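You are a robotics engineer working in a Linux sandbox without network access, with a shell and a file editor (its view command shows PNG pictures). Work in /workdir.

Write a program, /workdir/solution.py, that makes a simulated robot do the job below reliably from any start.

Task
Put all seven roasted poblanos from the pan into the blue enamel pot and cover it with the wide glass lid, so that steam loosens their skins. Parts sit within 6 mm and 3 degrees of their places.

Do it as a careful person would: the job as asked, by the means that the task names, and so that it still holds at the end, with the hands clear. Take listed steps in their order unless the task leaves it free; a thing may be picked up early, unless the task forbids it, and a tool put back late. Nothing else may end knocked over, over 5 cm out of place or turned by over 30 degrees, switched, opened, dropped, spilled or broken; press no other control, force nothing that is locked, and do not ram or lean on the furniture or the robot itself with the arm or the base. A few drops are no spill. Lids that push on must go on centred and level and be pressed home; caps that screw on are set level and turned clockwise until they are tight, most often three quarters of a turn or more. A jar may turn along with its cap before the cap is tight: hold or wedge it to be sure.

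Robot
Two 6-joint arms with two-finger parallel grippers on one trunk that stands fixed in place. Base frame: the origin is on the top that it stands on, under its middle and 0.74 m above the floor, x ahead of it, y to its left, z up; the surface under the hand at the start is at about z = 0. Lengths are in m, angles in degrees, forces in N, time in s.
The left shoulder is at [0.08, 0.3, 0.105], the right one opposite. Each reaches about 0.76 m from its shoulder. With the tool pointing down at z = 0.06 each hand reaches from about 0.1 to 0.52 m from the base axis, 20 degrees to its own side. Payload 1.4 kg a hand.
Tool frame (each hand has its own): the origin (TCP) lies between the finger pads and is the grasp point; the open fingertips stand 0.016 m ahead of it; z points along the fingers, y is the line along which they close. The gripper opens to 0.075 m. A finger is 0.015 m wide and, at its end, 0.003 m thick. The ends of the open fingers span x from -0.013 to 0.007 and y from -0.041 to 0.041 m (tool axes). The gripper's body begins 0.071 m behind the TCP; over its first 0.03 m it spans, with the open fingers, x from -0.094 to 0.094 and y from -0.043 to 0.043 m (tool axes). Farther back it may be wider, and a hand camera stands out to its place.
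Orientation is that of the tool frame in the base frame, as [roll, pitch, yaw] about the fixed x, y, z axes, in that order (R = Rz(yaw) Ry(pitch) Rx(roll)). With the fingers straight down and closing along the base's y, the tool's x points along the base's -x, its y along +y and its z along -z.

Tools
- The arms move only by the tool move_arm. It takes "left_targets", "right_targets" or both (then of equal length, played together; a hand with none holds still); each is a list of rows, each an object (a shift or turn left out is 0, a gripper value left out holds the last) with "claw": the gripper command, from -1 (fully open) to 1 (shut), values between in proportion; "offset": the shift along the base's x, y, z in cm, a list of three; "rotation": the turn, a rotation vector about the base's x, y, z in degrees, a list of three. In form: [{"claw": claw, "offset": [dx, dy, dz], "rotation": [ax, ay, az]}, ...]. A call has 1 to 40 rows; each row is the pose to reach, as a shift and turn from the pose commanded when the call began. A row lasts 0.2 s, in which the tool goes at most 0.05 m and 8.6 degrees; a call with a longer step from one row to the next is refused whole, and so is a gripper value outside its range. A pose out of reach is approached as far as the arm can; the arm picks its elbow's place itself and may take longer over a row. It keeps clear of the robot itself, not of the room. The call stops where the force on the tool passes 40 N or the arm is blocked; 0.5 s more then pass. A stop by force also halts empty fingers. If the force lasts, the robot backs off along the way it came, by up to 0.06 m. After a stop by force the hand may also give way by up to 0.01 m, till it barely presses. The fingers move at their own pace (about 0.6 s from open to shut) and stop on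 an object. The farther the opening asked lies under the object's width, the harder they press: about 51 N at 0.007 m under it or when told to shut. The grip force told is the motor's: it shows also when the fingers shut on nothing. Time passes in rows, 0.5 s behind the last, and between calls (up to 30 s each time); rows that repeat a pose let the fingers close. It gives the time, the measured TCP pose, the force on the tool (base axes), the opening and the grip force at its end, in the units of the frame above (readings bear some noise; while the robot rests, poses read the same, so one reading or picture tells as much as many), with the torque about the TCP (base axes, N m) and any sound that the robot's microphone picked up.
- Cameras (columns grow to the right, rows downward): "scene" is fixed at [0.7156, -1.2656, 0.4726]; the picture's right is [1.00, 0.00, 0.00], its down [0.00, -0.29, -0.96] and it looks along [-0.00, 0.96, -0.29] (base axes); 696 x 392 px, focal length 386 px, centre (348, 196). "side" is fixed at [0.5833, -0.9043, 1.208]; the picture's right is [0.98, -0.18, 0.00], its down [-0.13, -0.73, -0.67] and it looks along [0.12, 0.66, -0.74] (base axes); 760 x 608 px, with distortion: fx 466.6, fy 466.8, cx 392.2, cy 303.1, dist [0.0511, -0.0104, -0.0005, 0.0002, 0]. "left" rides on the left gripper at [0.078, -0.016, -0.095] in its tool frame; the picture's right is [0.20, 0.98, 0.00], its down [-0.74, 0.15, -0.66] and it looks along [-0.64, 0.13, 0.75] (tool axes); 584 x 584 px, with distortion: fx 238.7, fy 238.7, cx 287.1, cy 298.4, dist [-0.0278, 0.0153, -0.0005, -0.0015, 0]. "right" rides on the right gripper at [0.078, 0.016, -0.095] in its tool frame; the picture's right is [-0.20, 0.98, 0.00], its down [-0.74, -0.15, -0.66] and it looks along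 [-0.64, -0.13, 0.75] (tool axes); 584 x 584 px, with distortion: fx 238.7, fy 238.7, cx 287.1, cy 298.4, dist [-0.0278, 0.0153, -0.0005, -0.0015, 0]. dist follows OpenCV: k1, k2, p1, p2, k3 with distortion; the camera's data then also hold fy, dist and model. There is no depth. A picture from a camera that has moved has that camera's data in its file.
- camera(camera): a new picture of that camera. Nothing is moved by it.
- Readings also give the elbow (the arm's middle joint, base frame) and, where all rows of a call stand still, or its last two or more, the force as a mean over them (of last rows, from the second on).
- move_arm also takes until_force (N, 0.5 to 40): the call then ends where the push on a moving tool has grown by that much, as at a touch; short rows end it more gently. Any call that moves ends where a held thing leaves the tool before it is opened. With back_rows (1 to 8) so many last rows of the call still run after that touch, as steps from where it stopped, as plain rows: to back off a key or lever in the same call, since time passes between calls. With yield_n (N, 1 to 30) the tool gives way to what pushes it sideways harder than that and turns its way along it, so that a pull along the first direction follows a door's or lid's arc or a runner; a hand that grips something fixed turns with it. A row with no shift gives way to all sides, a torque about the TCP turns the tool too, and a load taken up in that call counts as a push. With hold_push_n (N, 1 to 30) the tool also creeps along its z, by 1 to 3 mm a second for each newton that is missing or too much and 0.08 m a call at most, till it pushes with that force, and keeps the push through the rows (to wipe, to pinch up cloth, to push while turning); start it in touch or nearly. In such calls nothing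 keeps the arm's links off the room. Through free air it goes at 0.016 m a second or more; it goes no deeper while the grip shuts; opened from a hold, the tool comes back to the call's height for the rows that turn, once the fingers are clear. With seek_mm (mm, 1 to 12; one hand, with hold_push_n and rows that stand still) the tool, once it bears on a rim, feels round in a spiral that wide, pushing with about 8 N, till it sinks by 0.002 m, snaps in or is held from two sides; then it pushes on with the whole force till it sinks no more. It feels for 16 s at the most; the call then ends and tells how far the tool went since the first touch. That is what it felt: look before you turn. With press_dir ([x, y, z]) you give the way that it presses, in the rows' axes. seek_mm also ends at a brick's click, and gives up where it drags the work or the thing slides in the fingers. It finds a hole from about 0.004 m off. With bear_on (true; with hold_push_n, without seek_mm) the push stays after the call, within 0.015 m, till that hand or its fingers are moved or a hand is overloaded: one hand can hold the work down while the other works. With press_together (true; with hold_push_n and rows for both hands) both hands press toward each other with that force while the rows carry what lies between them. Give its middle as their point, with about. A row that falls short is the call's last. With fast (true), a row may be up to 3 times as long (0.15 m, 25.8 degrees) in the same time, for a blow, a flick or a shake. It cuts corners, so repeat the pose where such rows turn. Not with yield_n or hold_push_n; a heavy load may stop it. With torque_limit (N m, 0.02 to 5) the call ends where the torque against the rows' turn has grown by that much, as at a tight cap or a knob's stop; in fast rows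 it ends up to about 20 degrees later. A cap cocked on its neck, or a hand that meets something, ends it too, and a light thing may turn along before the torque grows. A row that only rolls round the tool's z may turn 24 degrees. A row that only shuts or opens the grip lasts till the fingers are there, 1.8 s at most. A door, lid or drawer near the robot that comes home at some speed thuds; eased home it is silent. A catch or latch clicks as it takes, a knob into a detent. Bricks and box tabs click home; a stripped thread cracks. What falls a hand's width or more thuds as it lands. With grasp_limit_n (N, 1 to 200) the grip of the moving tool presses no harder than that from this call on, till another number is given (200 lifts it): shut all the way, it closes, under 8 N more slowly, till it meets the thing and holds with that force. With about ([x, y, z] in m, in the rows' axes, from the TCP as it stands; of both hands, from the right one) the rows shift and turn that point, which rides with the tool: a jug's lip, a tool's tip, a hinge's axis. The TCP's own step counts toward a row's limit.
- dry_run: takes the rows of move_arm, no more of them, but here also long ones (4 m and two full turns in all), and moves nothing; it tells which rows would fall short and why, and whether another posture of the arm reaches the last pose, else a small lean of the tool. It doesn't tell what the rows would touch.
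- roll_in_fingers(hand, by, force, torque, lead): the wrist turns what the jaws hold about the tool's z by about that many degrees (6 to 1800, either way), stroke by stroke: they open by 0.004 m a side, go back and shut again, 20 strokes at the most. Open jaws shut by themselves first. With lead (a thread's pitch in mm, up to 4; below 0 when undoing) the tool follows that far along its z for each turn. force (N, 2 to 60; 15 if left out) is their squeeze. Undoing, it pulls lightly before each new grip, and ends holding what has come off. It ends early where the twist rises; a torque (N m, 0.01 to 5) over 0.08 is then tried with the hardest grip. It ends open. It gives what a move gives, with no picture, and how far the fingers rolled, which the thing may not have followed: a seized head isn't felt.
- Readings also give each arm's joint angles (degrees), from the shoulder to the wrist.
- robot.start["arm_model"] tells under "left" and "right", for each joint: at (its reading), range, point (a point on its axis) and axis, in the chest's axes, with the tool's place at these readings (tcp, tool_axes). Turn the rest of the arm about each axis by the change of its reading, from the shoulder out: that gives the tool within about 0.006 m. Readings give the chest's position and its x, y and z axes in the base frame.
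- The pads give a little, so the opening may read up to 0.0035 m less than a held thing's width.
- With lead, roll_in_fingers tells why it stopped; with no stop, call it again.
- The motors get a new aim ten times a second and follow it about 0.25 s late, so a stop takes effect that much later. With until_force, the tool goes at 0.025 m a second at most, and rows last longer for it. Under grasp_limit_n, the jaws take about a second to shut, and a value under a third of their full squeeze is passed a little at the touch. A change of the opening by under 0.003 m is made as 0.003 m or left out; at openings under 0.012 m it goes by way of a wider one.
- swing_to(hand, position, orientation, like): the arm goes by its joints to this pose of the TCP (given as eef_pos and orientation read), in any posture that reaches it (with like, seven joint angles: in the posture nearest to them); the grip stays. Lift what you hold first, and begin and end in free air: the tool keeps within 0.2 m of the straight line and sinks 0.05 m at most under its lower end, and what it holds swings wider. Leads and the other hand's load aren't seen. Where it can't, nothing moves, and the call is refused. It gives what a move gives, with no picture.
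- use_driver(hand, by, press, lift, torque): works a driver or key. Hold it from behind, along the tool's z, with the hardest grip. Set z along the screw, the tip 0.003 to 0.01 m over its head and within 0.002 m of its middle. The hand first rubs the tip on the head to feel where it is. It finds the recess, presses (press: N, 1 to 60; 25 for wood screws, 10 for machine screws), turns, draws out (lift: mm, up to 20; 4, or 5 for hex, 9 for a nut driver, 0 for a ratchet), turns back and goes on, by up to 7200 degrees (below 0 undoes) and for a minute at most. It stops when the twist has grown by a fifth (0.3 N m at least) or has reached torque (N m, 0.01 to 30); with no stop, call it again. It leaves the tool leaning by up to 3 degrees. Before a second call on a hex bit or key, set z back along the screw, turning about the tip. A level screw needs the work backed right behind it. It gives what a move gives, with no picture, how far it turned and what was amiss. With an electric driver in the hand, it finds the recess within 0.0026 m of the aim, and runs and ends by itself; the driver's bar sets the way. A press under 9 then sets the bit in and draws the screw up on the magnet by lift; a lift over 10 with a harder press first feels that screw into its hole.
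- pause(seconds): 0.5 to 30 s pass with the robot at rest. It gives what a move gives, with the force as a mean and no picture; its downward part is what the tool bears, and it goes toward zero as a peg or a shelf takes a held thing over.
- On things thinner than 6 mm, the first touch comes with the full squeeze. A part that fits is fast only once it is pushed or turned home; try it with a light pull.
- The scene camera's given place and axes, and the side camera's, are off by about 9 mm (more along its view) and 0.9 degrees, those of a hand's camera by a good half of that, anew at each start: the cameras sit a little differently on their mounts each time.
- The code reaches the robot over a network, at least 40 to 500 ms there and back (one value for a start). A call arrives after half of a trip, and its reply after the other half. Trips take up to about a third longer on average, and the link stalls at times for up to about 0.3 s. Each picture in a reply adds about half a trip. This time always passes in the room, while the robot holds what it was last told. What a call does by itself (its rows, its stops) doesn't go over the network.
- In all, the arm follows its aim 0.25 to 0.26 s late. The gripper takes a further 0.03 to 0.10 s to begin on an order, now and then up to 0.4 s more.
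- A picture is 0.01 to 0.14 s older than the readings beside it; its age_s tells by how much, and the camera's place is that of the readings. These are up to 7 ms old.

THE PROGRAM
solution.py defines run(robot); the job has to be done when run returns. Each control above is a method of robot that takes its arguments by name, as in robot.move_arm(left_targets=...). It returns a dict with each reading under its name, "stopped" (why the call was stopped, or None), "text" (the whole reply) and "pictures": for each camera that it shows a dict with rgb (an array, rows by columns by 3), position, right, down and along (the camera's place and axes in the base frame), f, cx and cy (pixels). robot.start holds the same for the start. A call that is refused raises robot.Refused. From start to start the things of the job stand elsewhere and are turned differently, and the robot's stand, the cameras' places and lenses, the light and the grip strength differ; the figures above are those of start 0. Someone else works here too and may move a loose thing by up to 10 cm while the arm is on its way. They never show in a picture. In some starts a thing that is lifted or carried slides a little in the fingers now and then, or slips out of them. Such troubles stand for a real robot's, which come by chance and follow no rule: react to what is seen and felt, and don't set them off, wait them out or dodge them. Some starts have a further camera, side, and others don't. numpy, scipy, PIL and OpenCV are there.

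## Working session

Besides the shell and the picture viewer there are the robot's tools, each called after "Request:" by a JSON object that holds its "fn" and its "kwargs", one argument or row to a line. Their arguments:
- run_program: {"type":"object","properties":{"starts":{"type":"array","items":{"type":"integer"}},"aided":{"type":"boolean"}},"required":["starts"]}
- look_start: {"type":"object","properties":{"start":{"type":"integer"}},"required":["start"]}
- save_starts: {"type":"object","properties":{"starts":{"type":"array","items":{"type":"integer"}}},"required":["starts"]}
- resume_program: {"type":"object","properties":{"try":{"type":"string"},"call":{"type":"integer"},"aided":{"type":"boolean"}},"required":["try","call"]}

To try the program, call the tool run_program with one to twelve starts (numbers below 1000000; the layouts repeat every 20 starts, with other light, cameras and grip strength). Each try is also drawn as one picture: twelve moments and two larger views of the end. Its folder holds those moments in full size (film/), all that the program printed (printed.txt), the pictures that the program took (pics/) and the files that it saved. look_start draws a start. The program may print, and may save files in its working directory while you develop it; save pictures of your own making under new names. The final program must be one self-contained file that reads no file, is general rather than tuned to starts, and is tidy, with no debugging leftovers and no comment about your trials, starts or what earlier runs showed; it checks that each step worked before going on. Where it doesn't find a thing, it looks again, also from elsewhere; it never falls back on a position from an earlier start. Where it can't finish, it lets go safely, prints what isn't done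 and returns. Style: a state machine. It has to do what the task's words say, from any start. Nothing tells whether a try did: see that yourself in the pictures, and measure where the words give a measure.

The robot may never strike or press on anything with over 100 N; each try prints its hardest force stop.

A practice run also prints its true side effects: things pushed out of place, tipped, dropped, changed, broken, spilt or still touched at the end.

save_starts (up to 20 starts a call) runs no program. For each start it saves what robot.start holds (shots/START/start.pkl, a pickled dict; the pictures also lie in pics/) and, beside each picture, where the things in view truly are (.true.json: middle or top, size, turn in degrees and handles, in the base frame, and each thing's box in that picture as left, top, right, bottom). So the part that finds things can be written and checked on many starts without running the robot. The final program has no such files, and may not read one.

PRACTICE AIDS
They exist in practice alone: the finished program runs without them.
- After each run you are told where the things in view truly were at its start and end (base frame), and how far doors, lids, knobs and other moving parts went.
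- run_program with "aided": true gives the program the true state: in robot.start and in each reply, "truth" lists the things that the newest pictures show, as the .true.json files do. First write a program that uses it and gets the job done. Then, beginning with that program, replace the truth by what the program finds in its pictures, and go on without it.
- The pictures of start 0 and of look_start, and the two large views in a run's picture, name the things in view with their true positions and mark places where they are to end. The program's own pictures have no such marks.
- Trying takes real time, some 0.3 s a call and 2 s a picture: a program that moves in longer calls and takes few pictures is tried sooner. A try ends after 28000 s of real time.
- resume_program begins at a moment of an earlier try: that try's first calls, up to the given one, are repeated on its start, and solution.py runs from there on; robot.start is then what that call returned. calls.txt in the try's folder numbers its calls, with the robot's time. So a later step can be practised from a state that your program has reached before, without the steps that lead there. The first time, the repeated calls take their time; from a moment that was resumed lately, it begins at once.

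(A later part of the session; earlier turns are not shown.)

Request:
{"fn": "run_program", "kwargs": {
  "starts": [5304,18265,27146,33907,41828,56789,60510,77431,85352,91273,104194,113015],
  "aided": false
}}

```text
start 5304: the program ran to its end; ended at 399 s after 208 calls; force stops 0; side effects: none; picture: runs/028_start5304/film.png
truly, at the start (base frame, m): blue enamel pot middle [0.343, 0.08, 0.055], turned 168.0 degrees; roasted poblano middle [0.494, -0.213, 0.021], turned -161.0 degrees; roasted poblano middle [0.419, -0.191, 0.021], turned 8.0 degrees; roasted poblano middle [0.338, -0.199, 0.021], turned -164.0 degrees; roasted poblano middle [0.259, -0.191, 0.021], turned -174.0 degrees; roasted poblano middle [0.45, -0.336, 0.021], turned 23.0 degrees; roasted poblano middle [0.363, -0.343, 0.021], turned -175.0 degrees; roasted poblano middle [0.282, -0.321, 0.021], turned 18.0 degrees; wide glass lid middle [0.387, 0.433, 0.03], turned 89.0 degrees; roasting pan middle [0.372, -0.266, 0.007], turned 85.0 degrees; mill spindle middle [0.255, -0.498, 0.098], turned 90.0 degrees; spindle block middle [0.255, -0.52, 0.019], turned 90.0 degrees; crank washer middle [0.255, -0.548, 0.039], turned 90.0 degrees; clay dish middle [0.11, -0.505, 0.019], turned 90.0 degrees; nylon bush middle [0.195, -0.602, 0.012], turned 90.0 degrees; wing nut middle [0.275, -0.65, 0.01], turned -170.0 degrees
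truly, at the end (base frame, m): blue enamel pot middle [0.344, 0.08, 0.055], turned 167.0 degrees; roasted poblano middle [0.294, 0.1, 0.055], turned 125.0 degrees; roasted poblano middle [0.329, 0.113, 0.021], turned 4.0 degrees; roasted poblano middle [0.352, 0.009, 0.021], turned -24.0 degrees; roasted poblano middle [0.282, 0.147, 0.026], turned -29.0 degrees; roasted poblano middle [0.287, 0.053, 0.021], turned -108.0 degrees; roasted poblano middle [0.396, 0.071, 0.021], turned -110.0 degrees; roasted poblano middle [0.399, 0.141, 0.021], turned 124.0 degrees; wide glass lid middle [0.343, 0.081, 0.132], turned 29.0 degrees; roasting pan middle [0.372, -0.266, 0.007], turned 85.0 degrees; mill spindle middle [0.255, -0.498, 0.098], turned 90.0 degrees
{'find_pot': 1, 'approach': 9, 'survey': 4, 'find_lid': 1, 'take_lid': 1, 'seat_lid': 1} in 7 covered True t 398.5

start 18265: the program ran to its end; ended at 410 s after 208 calls; force stops 0; side effects: none; picture: runs/028_start18265/film.png
truly, at the start (base frame, m): blue enamel pot middle [0.35, 0.08, 0.055], turned 165.0 degrees; roasted poblano middle [0.488, -0.191, 0.021], turned -155.0 degrees; roasted poblano middle [0.412, -0.175, 0.021], turned 13.0 degrees; roasted poblano middle [0.332, -0.191, 0.021], turned -158.0 degrees; roasted poblano middle [0.252, -0.191, 0.021], turned -168.0 degrees; roasted poblano middle [0.456, -0.317, 0.021], turned 28.0 degrees; roasted poblano middle [0.37, -0.333, 0.021], turned -169.0 degrees; roasted poblano middle [0.287, -0.318, 0.021], turned 23.0 degrees; wide glass lid middle [0.374, 0.427, 0.03], turned 89.0 degrees; roasting pan middle [0.371, -0.255, 0.007], turned 90.0 degrees; mill spindle middle [0.255, -0.498, 0.098], turned 90.0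 degrees; spindle block middle [0.255, -0.52, 0.019], turned 90.0 degrees; crank washer middle [0.255, -0.548, 0.039], turned 90.0 degrees; clay dish middle [0.11, -0.505, 0.019], turned 90.0 degrees; nylon bush middle [0.195, -0.602, 0.012], turned 90.0 degrees; wing nut middle [0.275, -0.65, 0.01], turned -170.0 degrees
truly, at the end (base frame, m): blue enamel pot middle [0.351, 0.08, 0.055], turned 165.0 degrees; roasted poblano middle [0.316, 0.167, 0.036], turned -51.0 degrees; roasted poblano middle [0.391, 0.017, 0.021], turned -147.0 degrees; roasted poblano middle [0.332, 0.13, 0.021], turned -142.0 degrees; roasted poblano middle [0.383, 0.193, 0.023], turned -89.0 degrees; roasted poblano middle [0.406, 0.136, 0.021], turned 144.0 degrees; roasted poblano middle [0.426, 0.086, 0.021], turned 177.0 degrees; roasted poblano middle [0.3, 0.059, 0.021], turned 144.0 degrees; wide glass lid middle [0.351, 0.08, 0.132], turned 30.0 degrees; roasting pan middle [0.371, -0.255, 0.007], turned 90.0 degrees; mill spindle middle [0.255, -0.498, 0.098], turned 90.0 degrees
{'find_pot': 1, 'approach': 9, 'survey': 4, 'find_lid': 1, 'take_lid': 1, 'seat_lid': 1} in 7 covered True t 409.6

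start 27146: the program ran to its end; ended at 362 s after 206 calls; force stops 0; side effects: none; picture: runs/028_start27146/film.png
truly, at the start (base frame, m): blue enamel pot middle [0.35, 0.08, 0.055], turned 165.0 degrees; roasted poblano middle [0.487, -0.186, 0.021], turned -156.0 degrees; roasted poblano middle [0.411, -0.17, 0.021], turned 13.0 degrees; roasted poblano middle [0.331, -0.186, 0.021], turned -159.0 degrees; roasted poblano middle [0.251, -0.185, 0.021], turned -169.0 degrees; roasted poblano middle [0.455, -0.312, 0.021], turned 28.0 degrees; roasted poblano middle [0.368, -0.327, 0.021], turned -170.0 degrees; roasted poblano middle [0.285, -0.312, 0.021], turned 23.0 degrees; wide glass lid middle [0.37, 0.419, 0.03], turned 91.0 degrees; roasting pan middle [0.37, -0.25, 0.007], turned 90.0 degrees; mill spindle middle [0.255, -0.498, 0.098], turned 90.0 degrees; spindle block middle [0.255, -0.52, 0.019], turned 90.0 degrees; clay dish middle [0.11, -0.505, 0.019], turned 90.0 degrees; nylon bush middle [0.195, -0.602, 0.012], turned 90.0 degrees; wing nut middle [0.275, -0.65, 0.01], turned -170.0 degrees; feed worm middle [0.205, -0.665, 0.017], turned 90.0 degrees
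truly, at the end (base frame, m): blue enamel pot middle [0.351, 0.08, 0.055], turned 165.0 degrees; roasted poblano middle [0.288, 0.173, 0.025], turned -66.0 degrees; roasted poblano middle [0.291, 0.026, 0.021], turned -8.0 degrees; roasted poblano middle [0.358, 0.019, 0.021], turned -169.0 degrees; roasted poblano middle [0.37, 0.168, 0.021], turned 122.0 degrees; roasted poblano middle [0.316, 0.098, 0.021], turned 61.0 degrees; roasted poblano middle [0.401, 0.129, 0.021], turned -30.0 degrees; roasted poblano middle [0.409, 0.071, 0.025], turned 150.0 degrees; wide glass lid middle [0.352, 0.08, 0.132], turned 31.0 degrees; roasting pan middle [0.37, -0.25, 0.007], turned 90.0 degrees; mill spindle middle [0.255, -0.498, 0.098], turned 90.0 degrees
{'find_pot': 1, 'approach': 9, 'survey': 4, 'find_lid': 1, 'take_lid': 1, 'seat_lid': 1} in 7 covered True t 362.3

start 33907: the program ran to its end; ended at 513 s after 233 calls; force stops 0; side effects: none; picture: runs/028_start33907/film.png
truly, at the start (base frame, m): blue enamel pot middle [0.4, 0.13, 0.055], turned 165.0 degrees; roasted poblano middle [0.547, -0.141, 0.021], turned -156.0 degrees; roasted poblano middle [0.471, -0.124, 0.021], turned 12.0 degrees; roasted poblano middle [0.391, -0.138, 0.021], turned -159.0 degrees; roasted poblano middle [0.311, -0.137, 0.021], turned -169.0 degrees; roasted poblano middle [0.513, -0.267, 0.021], turned 27.0 degrees; roasted poblano middle [0.426, -0.28, 0.021], turned -170.0 degrees; roasted poblano middle [0.344, -0.264, 0.021], turned 22.0 degrees; wide glass lid middle [0.444, 0.472, 0.03], turned 95.0 degrees; roasting pan middle [0.429, -0.203, 0.007], turned 89.0 degrees; mill spindle middle [0.305, -0.448, 0.098], turned 90.0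 degrees; spindle block middle [0.305, -0.47, 0.019], turned 90.0 degrees; clay dish middle [0.16, -0.455, 0.019], turned 90.0 degrees; nylon bush middle [0.245, -0.552, 0.012], turned 90.0 degrees; wing nut middle [0.325, -0.6, 0.01], turned -170.0 degrees; feed worm middle [0.255, -0.615, 0.017], turned 90.0 degrees
truly, at the end (base frame, m): blue enamel pot middle [0.4, 0.13, 0.055], turned 165.0 degrees; roasted poblano middle [0.329, 0.148, 0.036], turned 41.0 degrees; roasted poblano middle [0.354, 0.188, 0.021], turned 65.0 degrees; roasted poblano middle [0.354, 0.113, 0.021], turned 152.0 degrees; roasted poblano middle [0.452, 0.117, 0.027], turned -110.0 degrees; roasted poblano middle [0.403, 0.065, 0.021], turned 177.0 degrees; roasted poblano middle [0.417, 0.192, 0.021], turned 19.0 degrees; roasted poblano middle [0.486, 0.181, 0.021], turned 49.0 degrees; wide glass lid middle [0.399, 0.129, 0.132], turned 42.0 degrees; roasting pan middle [0.429, -0.203, 0.007], turned 89.0 degrees; mill spindle middle [0.305, -0.448, 0.098], turned 90.0 degrees
stop: grasp row 1 (right hand): the held thing left t
{'find_pot': 1, 'approach': 12, 'survey': 6, 'recover': 1, 'find_lid': 1, 'take_lid': 1, 'seat_lid': 1} in 7 covered True t 512.5

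start 41828: the program ran to its end; ended at 399 s after 209 calls; force stops 0; side effects: none; picture: runs/028_start41828/film.png
truly, at the start (base frame, m): blue enamel pot middle [0.35, 0.08, 0.055], turned 165.0 degrees; roasted poblano middle [0.494, -0.198, 0.021], turned -156.0 degrees; roasted poblano middle [0.417, -0.183, 0.021], turned 13.0 degrees; roasted poblano middle [0.337, -0.198, 0.021], turned -159.0 degrees; roasted poblano middle [0.258, -0.198, 0.021], turned -169.0 degrees; roasted poblano middle [0.461, -0.325, 0.021], turned 28.0 degrees; roasted poblano middle [0.374, -0.34, 0.021], turned -170.0 degrees; roasted poblano middle [0.292, -0.325, 0.021], turned 23.0 degrees; wide glass lid middle [0.368, 0.433, 0.03], turned 91.0 degrees; roasting pan middle [0.377, -0.262, 0.007], turned 90.0 degrees; mill spindle middle [0.255, -0.498, 0.098], turned 90.0 degrees; spindle block middle [0.255, -0.52, 0.019], turned 90.0 degrees; crank washer middle [0.255, -0.548, 0.039], turned 90.0 degrees; clay dish middle [0.11, -0.505, 0.019], turned 90.0 degrees; nylon bush middle [0.195, -0.602, 0.012], turned 90.0 degrees; wing nut middle [0.275, -0.65, 0.01], turned -170.0 degrees
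truly, at the end (base frame, m): blue enamel pot middle [0.35, 0.08, 0.055], turned 165.0 degrees; roasted poblano middle [0.366, 0.171, 0.021], turned 116.0 degrees; roasted poblano middle [0.304, 0.131, 0.021], turned -109.0 degrees; roasted poblano middle [0.295, 0.047, 0.021], turned -164.0 degrees; roasted poblano middle [0.279, 0.097, 0.033], turned -65.0 degrees; roasted poblano middle [0.375, 0.108, 0.021], turned 90.0 degrees; roasted poblano middle [0.42, 0.064, 0.024], turned 126.0 degrees; roasted poblano middle [0.356, 0.007, 0.021], turned -21.0 degrees; wide glass lid middle [0.349, 0.08, 0.132], turned 32.0 degrees; roasting pan middle [0.377, -0.263, 0.007], turned 90.0 degrees; mill spindle middle [0.255, -0.498, 0.098], turned 90.0 degrees
{'find_pot': 1, 'approach': 10, 'survey': 5, 'find_lid': 1, 'take_lid': 1, 'seat_lid': 1} in 7 covered True t 398.4

start 56789: the program ran to its end; ended at 430 s after 215 calls; force stops 0; side effects: none; picture: runs/028_start56789/film.png
truly, at the start (base frame, m): blue enamel pot middle [0.4, -0.02, 0.055], turned 165.0 degrees; roasted poblano middle [0.541, -0.293, 0.021], turned -156.0 degrees; roasted poblano middle [0.465, -0.277, 0.021], turned 13.0 degrees; roasted poblano middle [0.385, -0.292, 0.021], turned -159.0 degrees; roasted poblano middle [0.305, -0.292, 0.021], turned -169.0 degrees; roasted poblano middle [0.508, -0.419, 0.021], turned 28.0 degrees; roasted poblano middle [0.422, -0.434, 0.021], turned -170.0 degrees; roasted poblano middle [0.339, -0.419, 0.021], turned 23.0 degrees; wide glass lid middle [0.437, 0.326, 0.03], turned 95.0 degrees; roasting pan middle [0.424, -0.357, 0.007], turned 90.0 degrees; mill spindle middle [0.305, -0.598, 0.098], turned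 90.0 degrees; spindle block middle [0.305, -0.62, 0.019], turned 90.0 degrees; crank washer middle [0.305, -0.648, 0.039], turned 90.0 degrees; clay dish middle [0.16, -0.605, 0.019], turned 90.0 degrees; slotted divider middle [0.369, 0.27, -0.31], turned 90.0 degrees; slotted divider middle [0.333, 0.27, -0.31], turned 90.0 degrees
truly, at the end (base frame, m): blue enamel pot middle [0.4, -0.02, 0.055], turned 165.0 degrees; roasted poblano middle [0.516, -0.043, 0.023], turned -175.0 degrees; roasted poblano middle [0.362, 0.031, 0.021], turned 107.0 degrees; roasted poblano middle [0.447, 0.035, 0.021], turned -139.0 degrees; roasted poblano middle [0.435, -0.101, 0.021], turned -11.0 degrees; roasted poblano middle [0.425, -0.037, 0.021], turned 110.0 degrees; roasted poblano middle [0.362, -0.087, 0.021], turned -88.0 degrees; roasted poblano middle [0.334, -0.042, 0.021], turned 87.0 degrees; wide glass lid middle [0.4, -0.02, 0.132], turned 50.0 degrees; roasting pan middle [0.424, -0.356, 0.007], turned 90.0 degrees; mill spindle middle [0.305, -0.598, 0.098], turned 90.0 degrees
{'find_pot': 1, 'approach': 9, 'survey': 4, 'find_lid': 1, 'take_lid': 1, 'seat_lid': 1} in 7 covered True t 429.3

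start 60510: the program ran to its end; ended at 369 s after 210 calls; force stops 0; side effects: none; picture: runs/028_start60510/film.png
truly, at the start (base frame, m): blue enamel pot middle [0.26, 0.036, 0.055], turned 6.0 degrees; roasted poblano middle [0.483, -0.238, 0.021], turned -156.0 degrees; roasted poblano middle [0.407, -0.222, 0.021], turned 12.0 degrees; roasted poblano middle [0.326, -0.236, 0.021], turned -159.0 degrees; roasted poblano middle [0.247, -0.235, 0.021], turned -169.0 degrees; roasted poblano middle [0.449, -0.364, 0.021], turned 27.0 degrees; roasted poblano middle [0.362, -0.378, 0.021], turned -170.0 degrees; roasted poblano middle [0.28, -0.362, 0.021], turned 22.0 degrees; wide glass lid middle [0.405, 0.371, 0.03], turned 92.0 degrees; roasting pan middle [0.365, -0.301, 0.007], turned 89.0 degrees; mill spindle middle [0.255, -0.548, 0.098], turned 90.0 degrees; spindle block middle [0.255, -0.57, 0.019], turned 90.0 degrees; crank washer middle [0.255, -0.598, 0.039], turned 90.0 degrees; clay dish middle [0.11, -0.555, 0.019], turned 90.0 degrees; nylon bush middle [0.195, -0.652, 0.012], turned 90.0 degrees; wing nut middle [0.275, -0.7, 0.01], turned -170.0 degrees
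truly, at the end (base frame, m): blue enamel pot middle [0.26, 0.036, 0.055], turned 6.0 degrees; roasted poblano middle [0.313, 0.094, 0.021], turned 61.0 degrees; roasted poblano middle [0.261, -0.032, 0.021], turned 134.0 degrees; roasted poblano middle [0.185, 0.039, 0.021], turned -118.0 degrees; roasted poblano middle [0.331, 0.001, 0.026], turned 160.0 degrees; roasted poblano middle [0.215, 0.103, 0.021], turned 132.0 degrees; roasted poblano middle [0.281, 0.06, 0.021], turned 105.0 degrees; roasted poblano middle [0.371, 0.017, 0.025], turned 178.0 degrees; wide glass lid middle [0.261, 0.035, 0.132], turned 32.0 degrees; roasting pan middle [0.365, -0.301, 0.007], turned 89.0 degrees; mill spindle middle [0.255, -0.548, 0.098], turned 90.0 degrees
{'find_pot': 1, 'approach': 9, 'survey': 4, 'find_lid': 1, 'take_lid': 1, 'seat_lid': 1} in 7 covered True t 368.5

start 77431: the program ran to its end; ended at 464 s after 220 calls; force stops 0; side effects: none; picture: runs/028_start77431/film.png
truly, at the start (base frame, m): blue enamel pot middle [0.4, 0.08, 0.055], turned 165.0 degrees; roasted poblano middle [0.554, -0.197, 0.021], turned -157.0 degrees; roasted poblano middle [0.478, -0.18, 0.021], turned 11.0 degrees; roasted poblano middle [0.398, -0.193, 0.021], turned -160.0 degrees; roasted poblano middle [0.318, -0.19, 0.021], turned -170.0 degrees; roasted poblano middle [0.518, -0.323, 0.021], turned 26.0 degrees; roasted poblano middle [0.431, -0.335, 0.021], turned -171.0 degrees; roasted poblano middle [0.348, -0.318, 0.021], turned 21.0 degrees; wide glass lid middle [0.425, 0.423, 0.03], turned 89.0 degrees; roasting pan middle [0.435, -0.258, 0.007], turned 88.0 degrees; mill spindle middle [0.305, -0.498, 0.098], turned 90.0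 degrees; spindle block middle [0.305, -0.52, 0.019], turned 90.0 degrees; crank washer middle [0.305, -0.548, 0.039], turned 90.0 degrees; clay dish middle [0.16, -0.505, 0.019], turned 90.0 degrees; nylon bush middle [0.245, -0.602, 0.012], turned 90.0 degrees; wing nut middle [0.325, -0.65, 0.01], turned -170.0 degrees
truly, at the end (base frame, m): blue enamel pot middle [0.4, 0.08, 0.055], turned 165.0 degrees; roasted poblano middle [0.361, 0.045, 0.026], turned -31.0 degrees; roasted poblano middle [0.457, 0.057, 0.033], turned -178.0 degrees; roasted poblano middle [0.34, 0.083, 0.021], turned 161.0 degrees; roasted poblano middle [0.383, 0.138, 0.026], turned -124.0 degrees; roasted poblano middle [0.406, 0.024, 0.021], turned 172.0 degrees; roasted poblano middle [0.453, 0.156, 0.021], turned -74.0 degrees; roasted poblano middle [0.469, 0.109, 0.021], turned 122.0 degrees; wide glass lid middle [0.4, 0.08, 0.132], turned 36.0 degrees; roasting pan middle [0.435, -0.258, 0.007], turned 88.0 degrees; mill spindle middle [0.305, -0.498, 0.098], turned 90.0 degrees; spindle block middle [0.305, -0.52, 0.019], turned 90.0 degrees; crank washer middle [0.305, -0.548, 0.039], turned 90.0 degrees; clay dish middle [0.16, -0.505, 0.019], turned 90.0 degrees
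{'find_pot': 1, 'approach': 11, 'survey': 6, 'find_lid': 1, 'take_lid': 1, 'seat_lid': 1} in 7 covered True t 463.1

start 85352: the program ran to its end; ended at 488 s after 249 calls; force stops 0; side effects: none; picture: runs/028_start85352/film.png
truly, at the start (base frame, m): blue enamel pot middle [0.337, 0.084, 0.055], turned 169.0 degrees; roasted poblano middle [0.497, -0.194, 0.021], turned -154.0 degrees; roasted poblano middle [0.421, -0.181, 0.021], turned 14.0 degrees; roasted poblano middle [0.341, -0.198, 0.021], turned -157.0 degrees; roasted poblano middle [0.262, -0.2, 0.021], turned -167.0 degrees; roasted poblano middle [0.468, -0.322, 0.021], turned 29.0 degrees; roasted poblano middle [0.382, -0.339, 0.021], turned -168.0 degrees; roasted poblano middle [0.299, -0.326, 0.021], turned 24.0 degrees; wide glass lid middle [0.364, 0.423, 0.03], turned 94.0 degrees; roasting pan middle [0.382, -0.261, 0.007], turned 91.0 degrees; mill spindle middle [0.255, -0.498, 0.098], turned 90.0 degrees; spindle block middle [0.255, -0.52, 0.019], turned 90.0 degrees; crank washer middle [0.255, -0.548, 0.039], turned 90.0 degrees; clay dish middle [0.11, -0.505, 0.019], turned 90.0 degrees; nylon bush middle [0.195, -0.602, 0.012], turned 90.0 degrees; wing nut middle [0.275, -0.65, 0.01], turned -170.0 degrees
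truly, at the end (base frame, m): blue enamel pot middle [0.337, 0.084, 0.055], turned 169.0 degrees; roasted poblano middle [0.449, 0.108, 0.018], turned -145.0 degrees; roasted poblano middle [0.346, 0.195, 0.025], turned -94.0 degrees; roasted poblano middle [0.339, 0.018, 0.021], turned -27.0 degrees; roasted poblano middle [0.393, 0.072, 0.023], turned 142.0 degrees; roasted poblano middle [0.307, 0.128, 0.021], turned 95.0 degrees; roasted poblano middle [0.267, 0.076, 0.021], turned -110.0 degrees; roasted poblano middle [0.392, 0.143, 0.021], turned 141.0 degrees; wide glass lid middle [0.337, 0.084, 0.132], turned 32.0 degrees; roasting pan middle [0.382, -0.261, 0.007], turned 91.0 degrees; mill spindle middle [0.255, -0.498, 0.098], turned 90.0 degrees
stop: grasp row 3 (right hand): the held thing left t
{'find_pot': 1, 'approach': 11, 'survey': 5, 'recover': 1, 'find_lid': 1, 'take_lid': 1, 'seat_lid': 1} in 7 covered True t 487.7

start 91273: the program ran to its end; ended at 437 s after 209 calls; force stops 0; side effects: none; picture: runs/028_start91273/film.png
truly, at the start (base frame, m): blue enamel pot middle [0.356, -0.024, 0.055], turned 174.0 degrees; roasted poblano middle [0.537, -0.286, 0.021], turned -156.0 degrees; roasted poblano middle [0.461, -0.27, 0.021], turned 13.0 degrees; roasted poblano middle [0.381, -0.286, 0.021], turned -159.0 degrees; roasted poblano middle [0.301, -0.285, 0.021], turned -169.0 degrees; roasted poblano middle [0.505, -0.412, 0.021], turned 28.0 degrees; roasted poblano middle [0.418, -0.427, 0.021], turned -170.0 degrees; roasted poblano middle [0.335, -0.412, 0.021], turned 23.0 degrees; wide glass lid middle [0.418, 0.321, 0.03], turned 95.0 degrees; mill spindle middle [0.305, -0.598, 0.098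], turned 90.0 degrees; clay dish middle [0.16, -0.605, 0.019], turned 90.0 degrees; spindle block middle [0.305, -0.62, 0.019], turned 90.0 degrees; crank washer middle [0.305, -0.648, 0.039], turned 90.0 degrees; nylon bush middle [0.245, -0.702, 0.012], turned 90.0 degrees; bearing bridge middle [0.05, -0.69, 0.007], turned 90.0 degrees; feed worm middle [0.255, -0.765, 0.017], turned 90.0 degrees
truly, at the end (base frame, m): blue enamel pot middle [0.356, -0.024, 0.055], turned 174.0 degrees; roasted poblano middle [0.433, 0.003, 0.031], turned -180.0 degrees; roasted poblano middle [0.27, -0.014, 0.026], turned -30.0 degrees; roasted poblano middle [0.354, 0.008, 0.021], turned -60.0 degrees; roasted poblano middle [0.383, 0.058, 0.021], turned 99.0 degrees; roasted poblano middle [0.32, -0.069, 0.021], turned 118.0 degrees; roasted poblano middle [0.37, -0.095, 0.033], turned 22.0 degrees; roasted poblano middle [0.412, -0.045, 0.021], turned -169.0 degrees; wide glass lid middle [0.356, -0.024, 0.132], turned 46.0 degrees; roasting pan middle [0.42, -0.35, 0.007], turned 90.0 degrees; mill spindle middle [0.305, -0.598, 0.098], turned 90.0 degrees
{'find_pot': 1, 'approach': 9, 'survey': 4, 'find_lid': 1, 'take_lid': 1, 'seat_lid': 1} in 7 covered True t 436.0

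start 104194: the program ran to its end; ended at 394 s after 209 calls; force stops 0; side effects: none; picture: runs/028_start104194/film.png
truly, at the start (base frame, m): blue enamel pot middle [0.35, 0.08, 0.055], turned 165.0 degrees; roasted poblano middle [0.497, -0.205, 0.021], turned -158.0 degrees; roasted poblano middle [0.422, -0.186, 0.021], turned 10.0 degrees; roasted poblano middle [0.341, -0.197, 0.021], turned -161.0 degrees; roasted poblano middle [0.262, -0.193, 0.021], turned -171.0 degrees; roasted poblano middle [0.459, -0.33, 0.021], turned 25.0 degrees; roasted poblano middle [0.372, -0.341, 0.021], turned -172.0 degrees; roasted poblano middle [0.29, -0.321, 0.021], turned 20.0 degrees; wide glass lid middle [0.401, 0.422, 0.03], turned 86.0 degrees; roasting pan middle [0.377, -0.263, 0.007], turned 87.0 degrees; mill spindle middle [0.255, -0.498, 0.098], turned 90.0 degrees; spindle block middle [0.255, -0.52, 0.019], turned 90.0 degrees; clay dish middle [0.11, -0.505, 0.019], turned 90.0 degrees; nylon bush middle [0.195, -0.602, 0.012], turned 90.0 degrees; feed worm middle [0.205, -0.665, 0.017], turned 90.0 degrees; corn husk tamale middle [0.301, 0.152, -0.284], turned 90.0 degrees
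truly, at the end (base frame, m): blue enamel pot middle [0.35, 0.08, 0.055], turned 165.0 degrees; roasted poblano middle [0.436, 0.043, 0.026], turned 180.0 degrees; roasted poblano middle [0.381, 0.081, 0.025], turned 160.0 degrees; roasted poblano middle [0.355, 0.008, 0.021], turned -30.0 degrees; roasted poblano middle [0.359, 0.182, 0.021], turned 117.0 degrees; roasted poblano middle [0.311, 0.117, 0.021], turned 64.0 degrees; roasted poblano middle [0.28, 0.07, 0.021], turned -106.0 degrees; roasted poblano middle [0.387, 0.14, 0.021], turned -46.0 degrees; wide glass lid middle [0.35, 0.08, 0.132], turned 30.0 degrees; roasting pan middle [0.378, -0.263, 0.007], turned 87.0 degrees; mill spindle middle [0.255, -0.498, 0.098], turned 90.0 degrees
{'find_pot': 1, 'approach': 10, 'survey': 6, 'find_lid': 1, 'take_lid': 1, 'seat_lid': 1} in 7 covered True t 394.2

start 113015: the program ran to its end; ended at 353 s after 202 calls; force stops 0; side effects: none; picture: runs/028_start113015/film.png
truly, at the start (base frame, m): blue enamel pot middle [0.302, 0.087, 0.055], turned 171.0 degrees; roasted poblano middle [0.487, -0.202, 0.021], turned -156.0 degrees; roasted poblano middle [0.411, -0.186, 0.021], turned 12.0 degrees; roasted poblano middle [0.331, -0.2, 0.021], turned -159.0 degrees; roasted poblano middle [0.251, -0.198, 0.021], turned -169.0 degrees; roasted poblano middle [0.453, -0.328, 0.021], turned 27.0 degrees; roasted poblano middle [0.366, -0.342, 0.021], turned -170.0 degrees; roasted poblano middle [0.283, -0.325, 0.021], turned 22.0 degrees; wide glass lid middle [0.42, 0.43, 0.03], turned -2.0 degrees; roasting pan middle [0.369, -0.265, 0.007], turned 89.0 degrees; mill spindle middle [0.255, -0.498, 0.098], turned 90.0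 degrees; spindle block middle [0.255, -0.52, 0.019], turned 90.0 degrees; clay dish middle [0.11, -0.505, 0.019], turned 90.0 degrees; nylon bush middle [0.195, -0.602, 0.012], turned 90.0 degrees; wing nut middle [0.275, -0.65, 0.01], turned -170.0 degrees; feed worm middle [0.205, -0.665, 0.017], turned 90.0 degrees
truly, at the end (base frame, m): blue enamel pot middle [0.304, 0.088, 0.055], turned 170.0 degrees; roasted poblano middle [0.295, 0.083, 0.038], turned 118.0 degrees; roasted poblano middle [0.266, 0.024, 0.021], turned 20.0 degrees; roasted poblano middle [0.338, 0.128, 0.021], turned 105.0 degrees; roasted poblano middle [0.395, 0.112, 0.021], turned -163.0 degrees; roasted poblano middle [0.235, 0.091, 0.021], turned -35.0 degrees; roasted poblano middle [0.34, 0.045, 0.021], turned -180.0 degrees; roasted poblano middle [0.298, 0.168, 0.021], turned 143.0 degrees; wide glass lid middle [0.304, 0.087, 0.132], turned -62.0 degrees; roasting pan middle [0.369, -0.265, 0.007], turned 89.0 degrees; mill spindle middle [0.255, -0.498, 0.098], turned 90.0 degrees
{'find_pot': 1, 'approach': 9, 'survey': 4, 'find_lid': 1, 'take_lid': 1, 'seat_lid': 1} in 7 covered True t 353.2
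```

```bash
cd /workdir/dev; python summ.py 028 | cut -c1-330; for r in 33907 85352; do echo == $r; grep -B14 -A8 "STOPPED" ../runs/028_start$r/dev.log | cut -c1-190; done
```

```text
028_start104194 find_pot s G485/10.8(r-2) z40 G490/11.1(r-2) z55 G492/11.0(r-2) z54 G465/11.7(r-2) z65 G490/10.7(r-2) z47 G490/11.6(r-2) z84 s s G492/10.9(r-2) z81 s s s watch_pot find_lid take_lid watch_pot seat_lid R R R R check_cover R
028_start113015 find_pot s G485/10.0(r-0) z35 G493/11.3(r-0) z54 G485/10.2(r-0) z53 G487/10.3(r+0) z53 G483/9.1(r-0) z72 G481/9.8(r-0) z82 G485/9.4(r-0) z68 s s s watch_pot find_lid take_lid watch_pot seat_lid R R R R check_cover R
028_start18265 find_pot s G482/10.0(r-0) z45 G487/10.1(r-1) z58 G492/10.4(r-1) z57 G490/9.7(r-1) z55 G485/9.6(r-1) z84 G480/9.1(r-1) z70 G485/9.4(r-1) z96 s s s watch_pot find_lid take_lid watch_pot seat_lid R R R R R R check_cover R
028_start27146 find_pot s G487/10.2(r-0) z41 G486/11.4(r-0) z54 G492/11.2(r-1) z53 G482/10.0(r-0) z61 G480/9.8(r-1) z65 G481/10.8(r-1) z77 G484/10.1(r-1) z83 s s s watch_pot find_lid take_lid watch_pot seat_lid R R R R check_cover R
028_start33907 find_pot s G492/12.8(r-0) z57 G485/11.4(r-0) z53 G482/11.7(r-1) z79 G479/10.6(r-1) z86 G485/11.5(r-1) z78 s G485/11.9(r-1) z83 <<row 1 (right hand): the held thing lef>> regrasp(r-2) recover s DRAW G482/9.4(r-2) z108 s s s watch_pot find_lid take_lid watch_pot seat_lid R R R check_cover R
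028_start41828 find_pot s G493/10.6(r-2) z37 G490/9.3(r-3) z57 F14! G483/10.3(r-4) z57 G500/11.9(r-3) z65 G483/8.5(r-4) z71 G479/11.1(r-4) z80 s G493/10.9(r-4) z71 s s s watch_pot find_lid take_lid watch_pot seat_lid R R R R check_cover R
028_start5304 find_pot s G492/11.0(r-1) z42 G481/9.9(r-3) z56 G488/10.6(r-3) z57 G488/10.9(r-3) z54 G485/11.0(r-3) z62 F14! G485/10.9(r-3) z82 G485/10.5(r-3) z71 s s s watch_pot find_lid take_lid watch_pot seat_lid R R R R R check_cover R
028_start56789 find_pot s G483/10.3(r-0) z51 G471/12.1(r-1) z52 G495/10.7(r-1) z31 G461/11.0(r-1) z57 G491/10.9(r-1) z67 G485/9.8(r-1) z87 G491/11.2(r-1) z89 s s s watch_pot find_lid take_lid watch_pot seat_lid R R R check_cover R
028_start60510 find_pot s G488/10.6(r+1) z28 G490/11.7(r+1) z49 G483/10.6(r+2) z49 G464/10.8(r+1) z84 G480/10.4(r+1) z85 G480/10.4(r+0) z76 G480/11.0(r+1) z95 s s s watch_pot find_lid take_lid watch_pot seat_lid R R R R R check_cover R
028_start77431 find_pot s G482/9.1(r+0) z44 G484/10.5(r+0) z41 G482/10.6(r+0) z65 G490/10.3(r+0) z65 G476/9.1(r+0) z73 s G496/11.2(r+0) z70 s G478/9.1(r+0) z68 s s s watch_pot find_lid take_lid watch_pot seat_lid R R R R R R R R check_cover R
028_start85352 find_pot s G496/12.7(r-0) z34 G484/8.9(r-0) z51 <<row 3 (right hand): the held thing lef>> regrasp(r-0) recover s G480/10.8(r+0) z53 G480/10.7(r-0) z62 G477/9.8(r-0) z60 DRAW G415/10.0(r-0) z68 G480/10.2(r-0) z83 s s s watch_pot find_lid take_lid watch_pot seat_lid R R R R R check_cover R
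028_start91273 find_pot s G487/11.1(r-1) z33 G479/10.9(r-3) z53 G490/10.0(r-3) z53 G490/11.4(r-2) z63 G482/11.2(r-1) z87 G482/10.8(r-2) z68 G484/10.0(r-1) z88 s s s watch_pot find_lid take_lid watch_pot seat_lid R R R check_cover R
== 33907
   move r ok goal [ 0.551 -0.161  0.105] err [ 0.4 -1.3  7.9] lean 8 roll 96 w 0.0749 F [1.3, -0.7, 2.8] call 152
   look 30 right
      find_poblanos (0.551 -0.142 275 m0.93)
   move r ok goal [ 0.551 -0.145  0.067] err [ 0.2 -0.   3.6] lean 5 roll 97 w 0.0749 F [-2.0, -0.7, 0.4] call 154
   look 31 right
      find_poblanos (0.551 -0.142 275 m0.90)
STATE grasp t 345.3 call 155 skewR [ 1.9  1.6 -0.4] -0.0012 w 0.0749 gf 0.1 in 6
   move r ok goal [ 0.551 -0.145  0.05 ] err [-2.1 -0.7  0.1] lean 3 roll 97 w 0.0749 F [-8.5, -2.7, -1.4] call 156
   move r ok goal [ 0.551 -0.145  0.044] err [ 0.8 -0.2 -2.4] lean 3 roll 97 w 0.0749 F [0.6, -1.0, 1.3] call 157
   move r ok goal [ 0.551 -0.145  0.039] err [-0.9  0.2 -5.2] lean 3 roll 97 w 0.0749 F [-2.5, -0.2, -2.3] call 158
   move r ok goal [ 0.551 -0.145  0.034] err [ 0.6 -0.2  0.6] lean 0 roll 98 w 0.0749 F [-6.9, -0.4, -1.0] call 159
   move r ok goal [ 0.551 -0.145  0.029] err [3.5 0.4 3.4] lean 0 roll 98 w 0.0749 F [5.5, 1.5, 1.3] call 160
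   move r ok goal [ 0.551 -0.145  0.024] err [3.6 0.3 6.8] lean 0 roll 98 w 0.0749 F [8.7, 1.9, 3.3] call 161
   move r ok goal [ 0.551 -0.145  0.019] err [ 3.4  0.5 11.3] lean 0 roll 98 w 0.0749 F [7.9, 1.6, 5.4] call 162
   STOPPED stopped in row 1 (right hand): the held thing left the tool; the commanded pose is now the measured one call 164
   EXC Trouble('stopped in row 1 (right hand): the held thing left the tool; the commanded pose is now the measured one')
STATE recover t 365.6 call 164 skewR [ 1.9  1.6 -0.4] -0.0015 w 0.0198 gf 0.1 in 6
   move r ok goal [ 0.562 -0.139  0.185] err [-0.1 -3.1 -3. ] lean 22 roll 97 w 0.0502 F [5.2, 1.2, 2.2] call 168
STATE inspect_pot t 374.0 call 168 skewR [ 1.9  1.6 -0.4] -0.0015 w 0.0502 gf 0.0 in 6
   move r ok goal [0.376 0.097 0.195] err [-3.4  0.4  8.5] lean 20 roll 86 w 0.0749 F [6.8, 6.6, 3.8] call 169
   look 32 right
      find_pot (array([0.4026, 0.1334, 0.0102, 0.0057, 0.0053]), 0.92)
      handle_direction None
== 85352
   move r ok goal [ 0.417 -0.189  0.066] err [-0.7 -0.5  0.8] lean 12 roll -67 w 0.075 F [-0.6, -0.7, 1.0] call 64
   look 14 right
      find_poblanos (0.416 -0.176 75 m0.83) (0.496 -0.210 240 m0.72) (0.344 -0.208 270 m0.62)
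STATE grasp t 131.0 call 65 skewR [-4.7  2.7 -0.2] -0.0001 w 0.075 gf 0.1 in 2
   move r ok goal [ 0.417 -0.173  0.051] err [-0.3 -0.8 -0.6] lean 12 roll -55 w 0.075 F [1.9, -0.7, 1.9] call 66
   move r ok goal [ 0.417 -0.173  0.045] err [0.5 0.5 1.9] lean 12 roll -55 w 0.075 F [0.6, -1.5, 2.5] call 67
   move r ok goal [ 0.417 -0.173  0.04 ] err [1.2 0.4 0.6] lean 12 roll -55 w 0.075 F [0.6, -0.1, 2.5] call 68
   move r ok goal [ 0.417 -0.173  0.035] err [1.2 1.4 1.6] lean 12 roll -55 w 0.075 F [0.7, 0.1, 2.0] call 69
   move r ok goal [ 0.417 -0.173  0.03 ] err [-0.3  0.1  0.4] lean 12 roll -55 w 0.075 F [-1.4, 0.5, 2.8] call 70
   move r ok goal [ 0.417 -0.173  0.025] err [ 0.7 -0.6  1.5] lean 12 roll -55 w 0.075 F [-1.8, -0.5, 1.9] call 71
   move r ok goal [ 0.417 -0.173  0.02 ] err [1.1 1.2 1.5] lean 12 roll -55 w 0.075 F [-0.4, -0.1, 2.5] call 72
   move r ok goal [ 0.417 -0.173  0.015] err [ 1.3 -0.9  3.7] lean 12 roll -55 w 0.075 F [-2.0, -0.4, 3.4] call 73
   move r ok goal [ 0.417 -0.173  0.01 ] err [0.7 1.4 8.5] lean 12 roll -55 w 0.075 F [2.5, 0.0, 8.3] call 74
   move r ok goal [ 0.417 -0.173  0.034] err [-1.2 -0.4 -0.2] lean 12 roll -55 w 0.075 F [0.6, 0.4, -2.0] call 79
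   STOPPED stopped in row 3 (right hand): the held thing left the tool; the commanded pose is now the measured one call 80
   EXC Trouble('stopped in row 3 (right hand): the held thing left the tool; the commanded pose is now the measured one')
STATE recover t 160.4 call 80 skewR [-4.7  2.7 -0.2] -0.0001 w 0.0332 gf 2.1 in 2
   move r ok goal [ 0.419 -0.172  0.185] err [0.8 0.6 4.5] lean 19 roll -55 w 0.0496 F [0.0, 1.1, -1.3] call 85
STATE inspect_pot t 169.1 call 85 skewR [-4.7  2.7 -0.2] -0.0001 w 0.0496 gf 0.0 in 2
   move r ok goal [0.318 0.033 0.185] err [-1.5  1.7 -0.9] lean 23 roll -21 w 0.0747 F [-4.1, -5.7, -3.7] call 86
   look 15 right
      find_pot (array([ 0.3458,  0.0679, -0.0025, -0.0065, -0.0116]), 0.84)
      handle_direction -14
```

```bash
cd /workdir/runs; grep -H "^stop" 00[5-9]*/printed.txt 010*/printed.txt 014*/printed.txt 015*/printed.txt 02[3-5]*/printed.txt | cut -c1-110; grep -H "^stop" 01[7-9]*/printed.txt 02[0-2]*/printed.txt | grep -v emul | cut -c1-110
```

```text
007_start1/printed.txt:stop: carry stopped in row 5 (right hand): the held thing left the tool; the comma
007_start1/printed.txt:stop: carry stopped in row 5 (right hand): the held thing left the tool; the comma
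007_start1/printed.txt:stop: carry stopped in row 5 (right hand): the held thing left the tool; the comma
007_start1/printed.txt:stop: carry stopped in row 9 (right hand): the held thing left the tool; the comma
007_start1/printed.txt:stop: carry stopped in row 5 (right hand): the held thing left the tool; the comma
007_start1/printed.txt:stop: release stopped in row 20 (right hand): the held thing left the tool; the comm
007_start6/printed.txt:stop: carry stopped in row 6 (right hand): the held thing left the tool; the comma
007_start6/printed.txt:stop: carry stopped in row 7 (right hand): the held thing left the tool; the comma
007_start6/printed.txt:stop: release stopped in row 16 (right hand): the held thing left the tool; the comm
007_start7/printed.txt:stop: release stopped in row 40 (right hand): the held thing left the tool; the comm
007_start8/printed.txt:stop: carry stopped in row 4 (right hand): the held thing left the tool; the comma
007_start8/printed.txt:stop: carry stopped in row 5 (right hand): the held thing left the tool; the comma
008_start0/printed.txt:stop: approach row 7 (right hand): the held thing left t
008_start0/printed.txt:stop: approach row 7 (right hand): the held thing left t
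008_start1/printed.txt:stop: approach row 4 (right hand): the held thing left t
009_start1/printed.txt:stop: carry row 6 (right hand): the held thing left t
010_start24/printed.txt:stop: lift_lid row 5 (left hand): the held thing left th
010_start29/printed.txt:stop: carry row 13 (right hand): the held thing left 
010_start34/printed.txt:stop: carry row 5 (right hand): the held thing left t
014_start20/printed.txt:stop: carry row 18 (right hand): the held thing left 
014_start20/printed.txt:stop: carry row 5 (right hand): the held thing left t
014_start20/printed.txt:stop: carry row 5 (right hand): the held thing left t
014_start20/printed.txt:stop: carry row 6 (right hand): the held thing left t
014_start26/printed.txt:stop: carry row 7 (right hand): the held thing left t
014_start26/printed.txt:stop: carry row 5 (right hand): the held thing left t
014_start26/printed.txt:stop: carry row 6 (right hand): the held thing left t
014_start26/printed.txt:stop: carry row 6 (right hand): the held thing left t
025_start19/printed.txt:stop: lift_lid row 5 (left hand): the held thing left th
017_start10/printed.txt:stop: carry row 4 (right hand): the held thing left t
017_start10/printed.txt:stop: carry row 4 (right hand): the held thing left t
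017_start10/printed.txt:stop: carry row 3 (right hand): the held thing left t
017_start10/printed.txt:stop: carry row 4 (right hand): the held thing left t
017_start10/printed.txt:stop: carry row 4 (right hand): the held thing left t
017_start10/printed.txt:stop: carry row 3 (right hand): the held thing left t
017_start10/printed.txt:stop: carry row 3 (right hand): the held thing left t
017_start10/printed.txt:stop: carry row 4 (right hand): the held thing left t
017_start10/printed.txt:stop: carry row 3 (right hand): the held thing left t
017_start10/printed.txt:stop: carry row 4 (right hand): the held thing left t
017_start10/printed.txt:stop: carry row 3 (right hand): the held thing left t
017_start10/printed.txt:stop: carry row 4 (right hand): the held thing left t
017_start10/printed.txt:stop: carry row 3 (right hand): the held thing left t
017_start10/printed.txt:stop: carry row 3 (right hand): the held thing left t
017_start10/printed.txt:stop: carry row 4 (right hand): the held thing left t
017_start9/printed.txt:stop: grasp row 2 (right hand): the held thing left t
018_start10/printed.txt:stop: lift row 4 (right hand): the held thing left t
018_start10/printed.txt:stop: lift row 5 (right hand): the held thing left t
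019_start14/printed.txt:stop: carry row 20 (right hand): the held thing left 
019_start16/printed.txt:stop: grasp row 1 (right hand): the held thing left t
019_start3/printed.txt:stop: grasp row 1 (right hand): the held thing left t
019_start3/printed.txt:stop: lift row 6 (right hand): the held thing left t
019_start3/printed.txt:stop: grasp row 1 (right hand): the held thing left t
019_start3/printed.txt:stop: lift row 7 (right hand): the held thing left t
020_start12/printed.txt:stop: lift row 5 (right hand): the held thing left t
020_start12/printed.txt:stop: grasp row 6 (right hand): the force on the tool
020_start3/printed.txt:stop: lift row 5 (right hand): the held thing left t
020_start3/printed.txt:stop: grasp row 1 (right hand): the held thing left t
022_start12/printed.txt:stop: lift row 5 (right hand): the held thing left t
022_start12/printed.txt:stop: lift row 5 (right hand): the held thing left t
022_start3/printed.txt:stop: grasp row 3 (right hand): the held thing left t
022_start3/printed.txt:stop: lift row 6 (right hand): the held thing left t
022_start3/printed.txt:stop: lift row 6 (right hand): the held thing left t
022_start3/printed.txt:stop: lift row 4 (right hand): the held thing left t
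022_start3/printed.txt:stop: lift row 5 (right hand): the held thing left t
```

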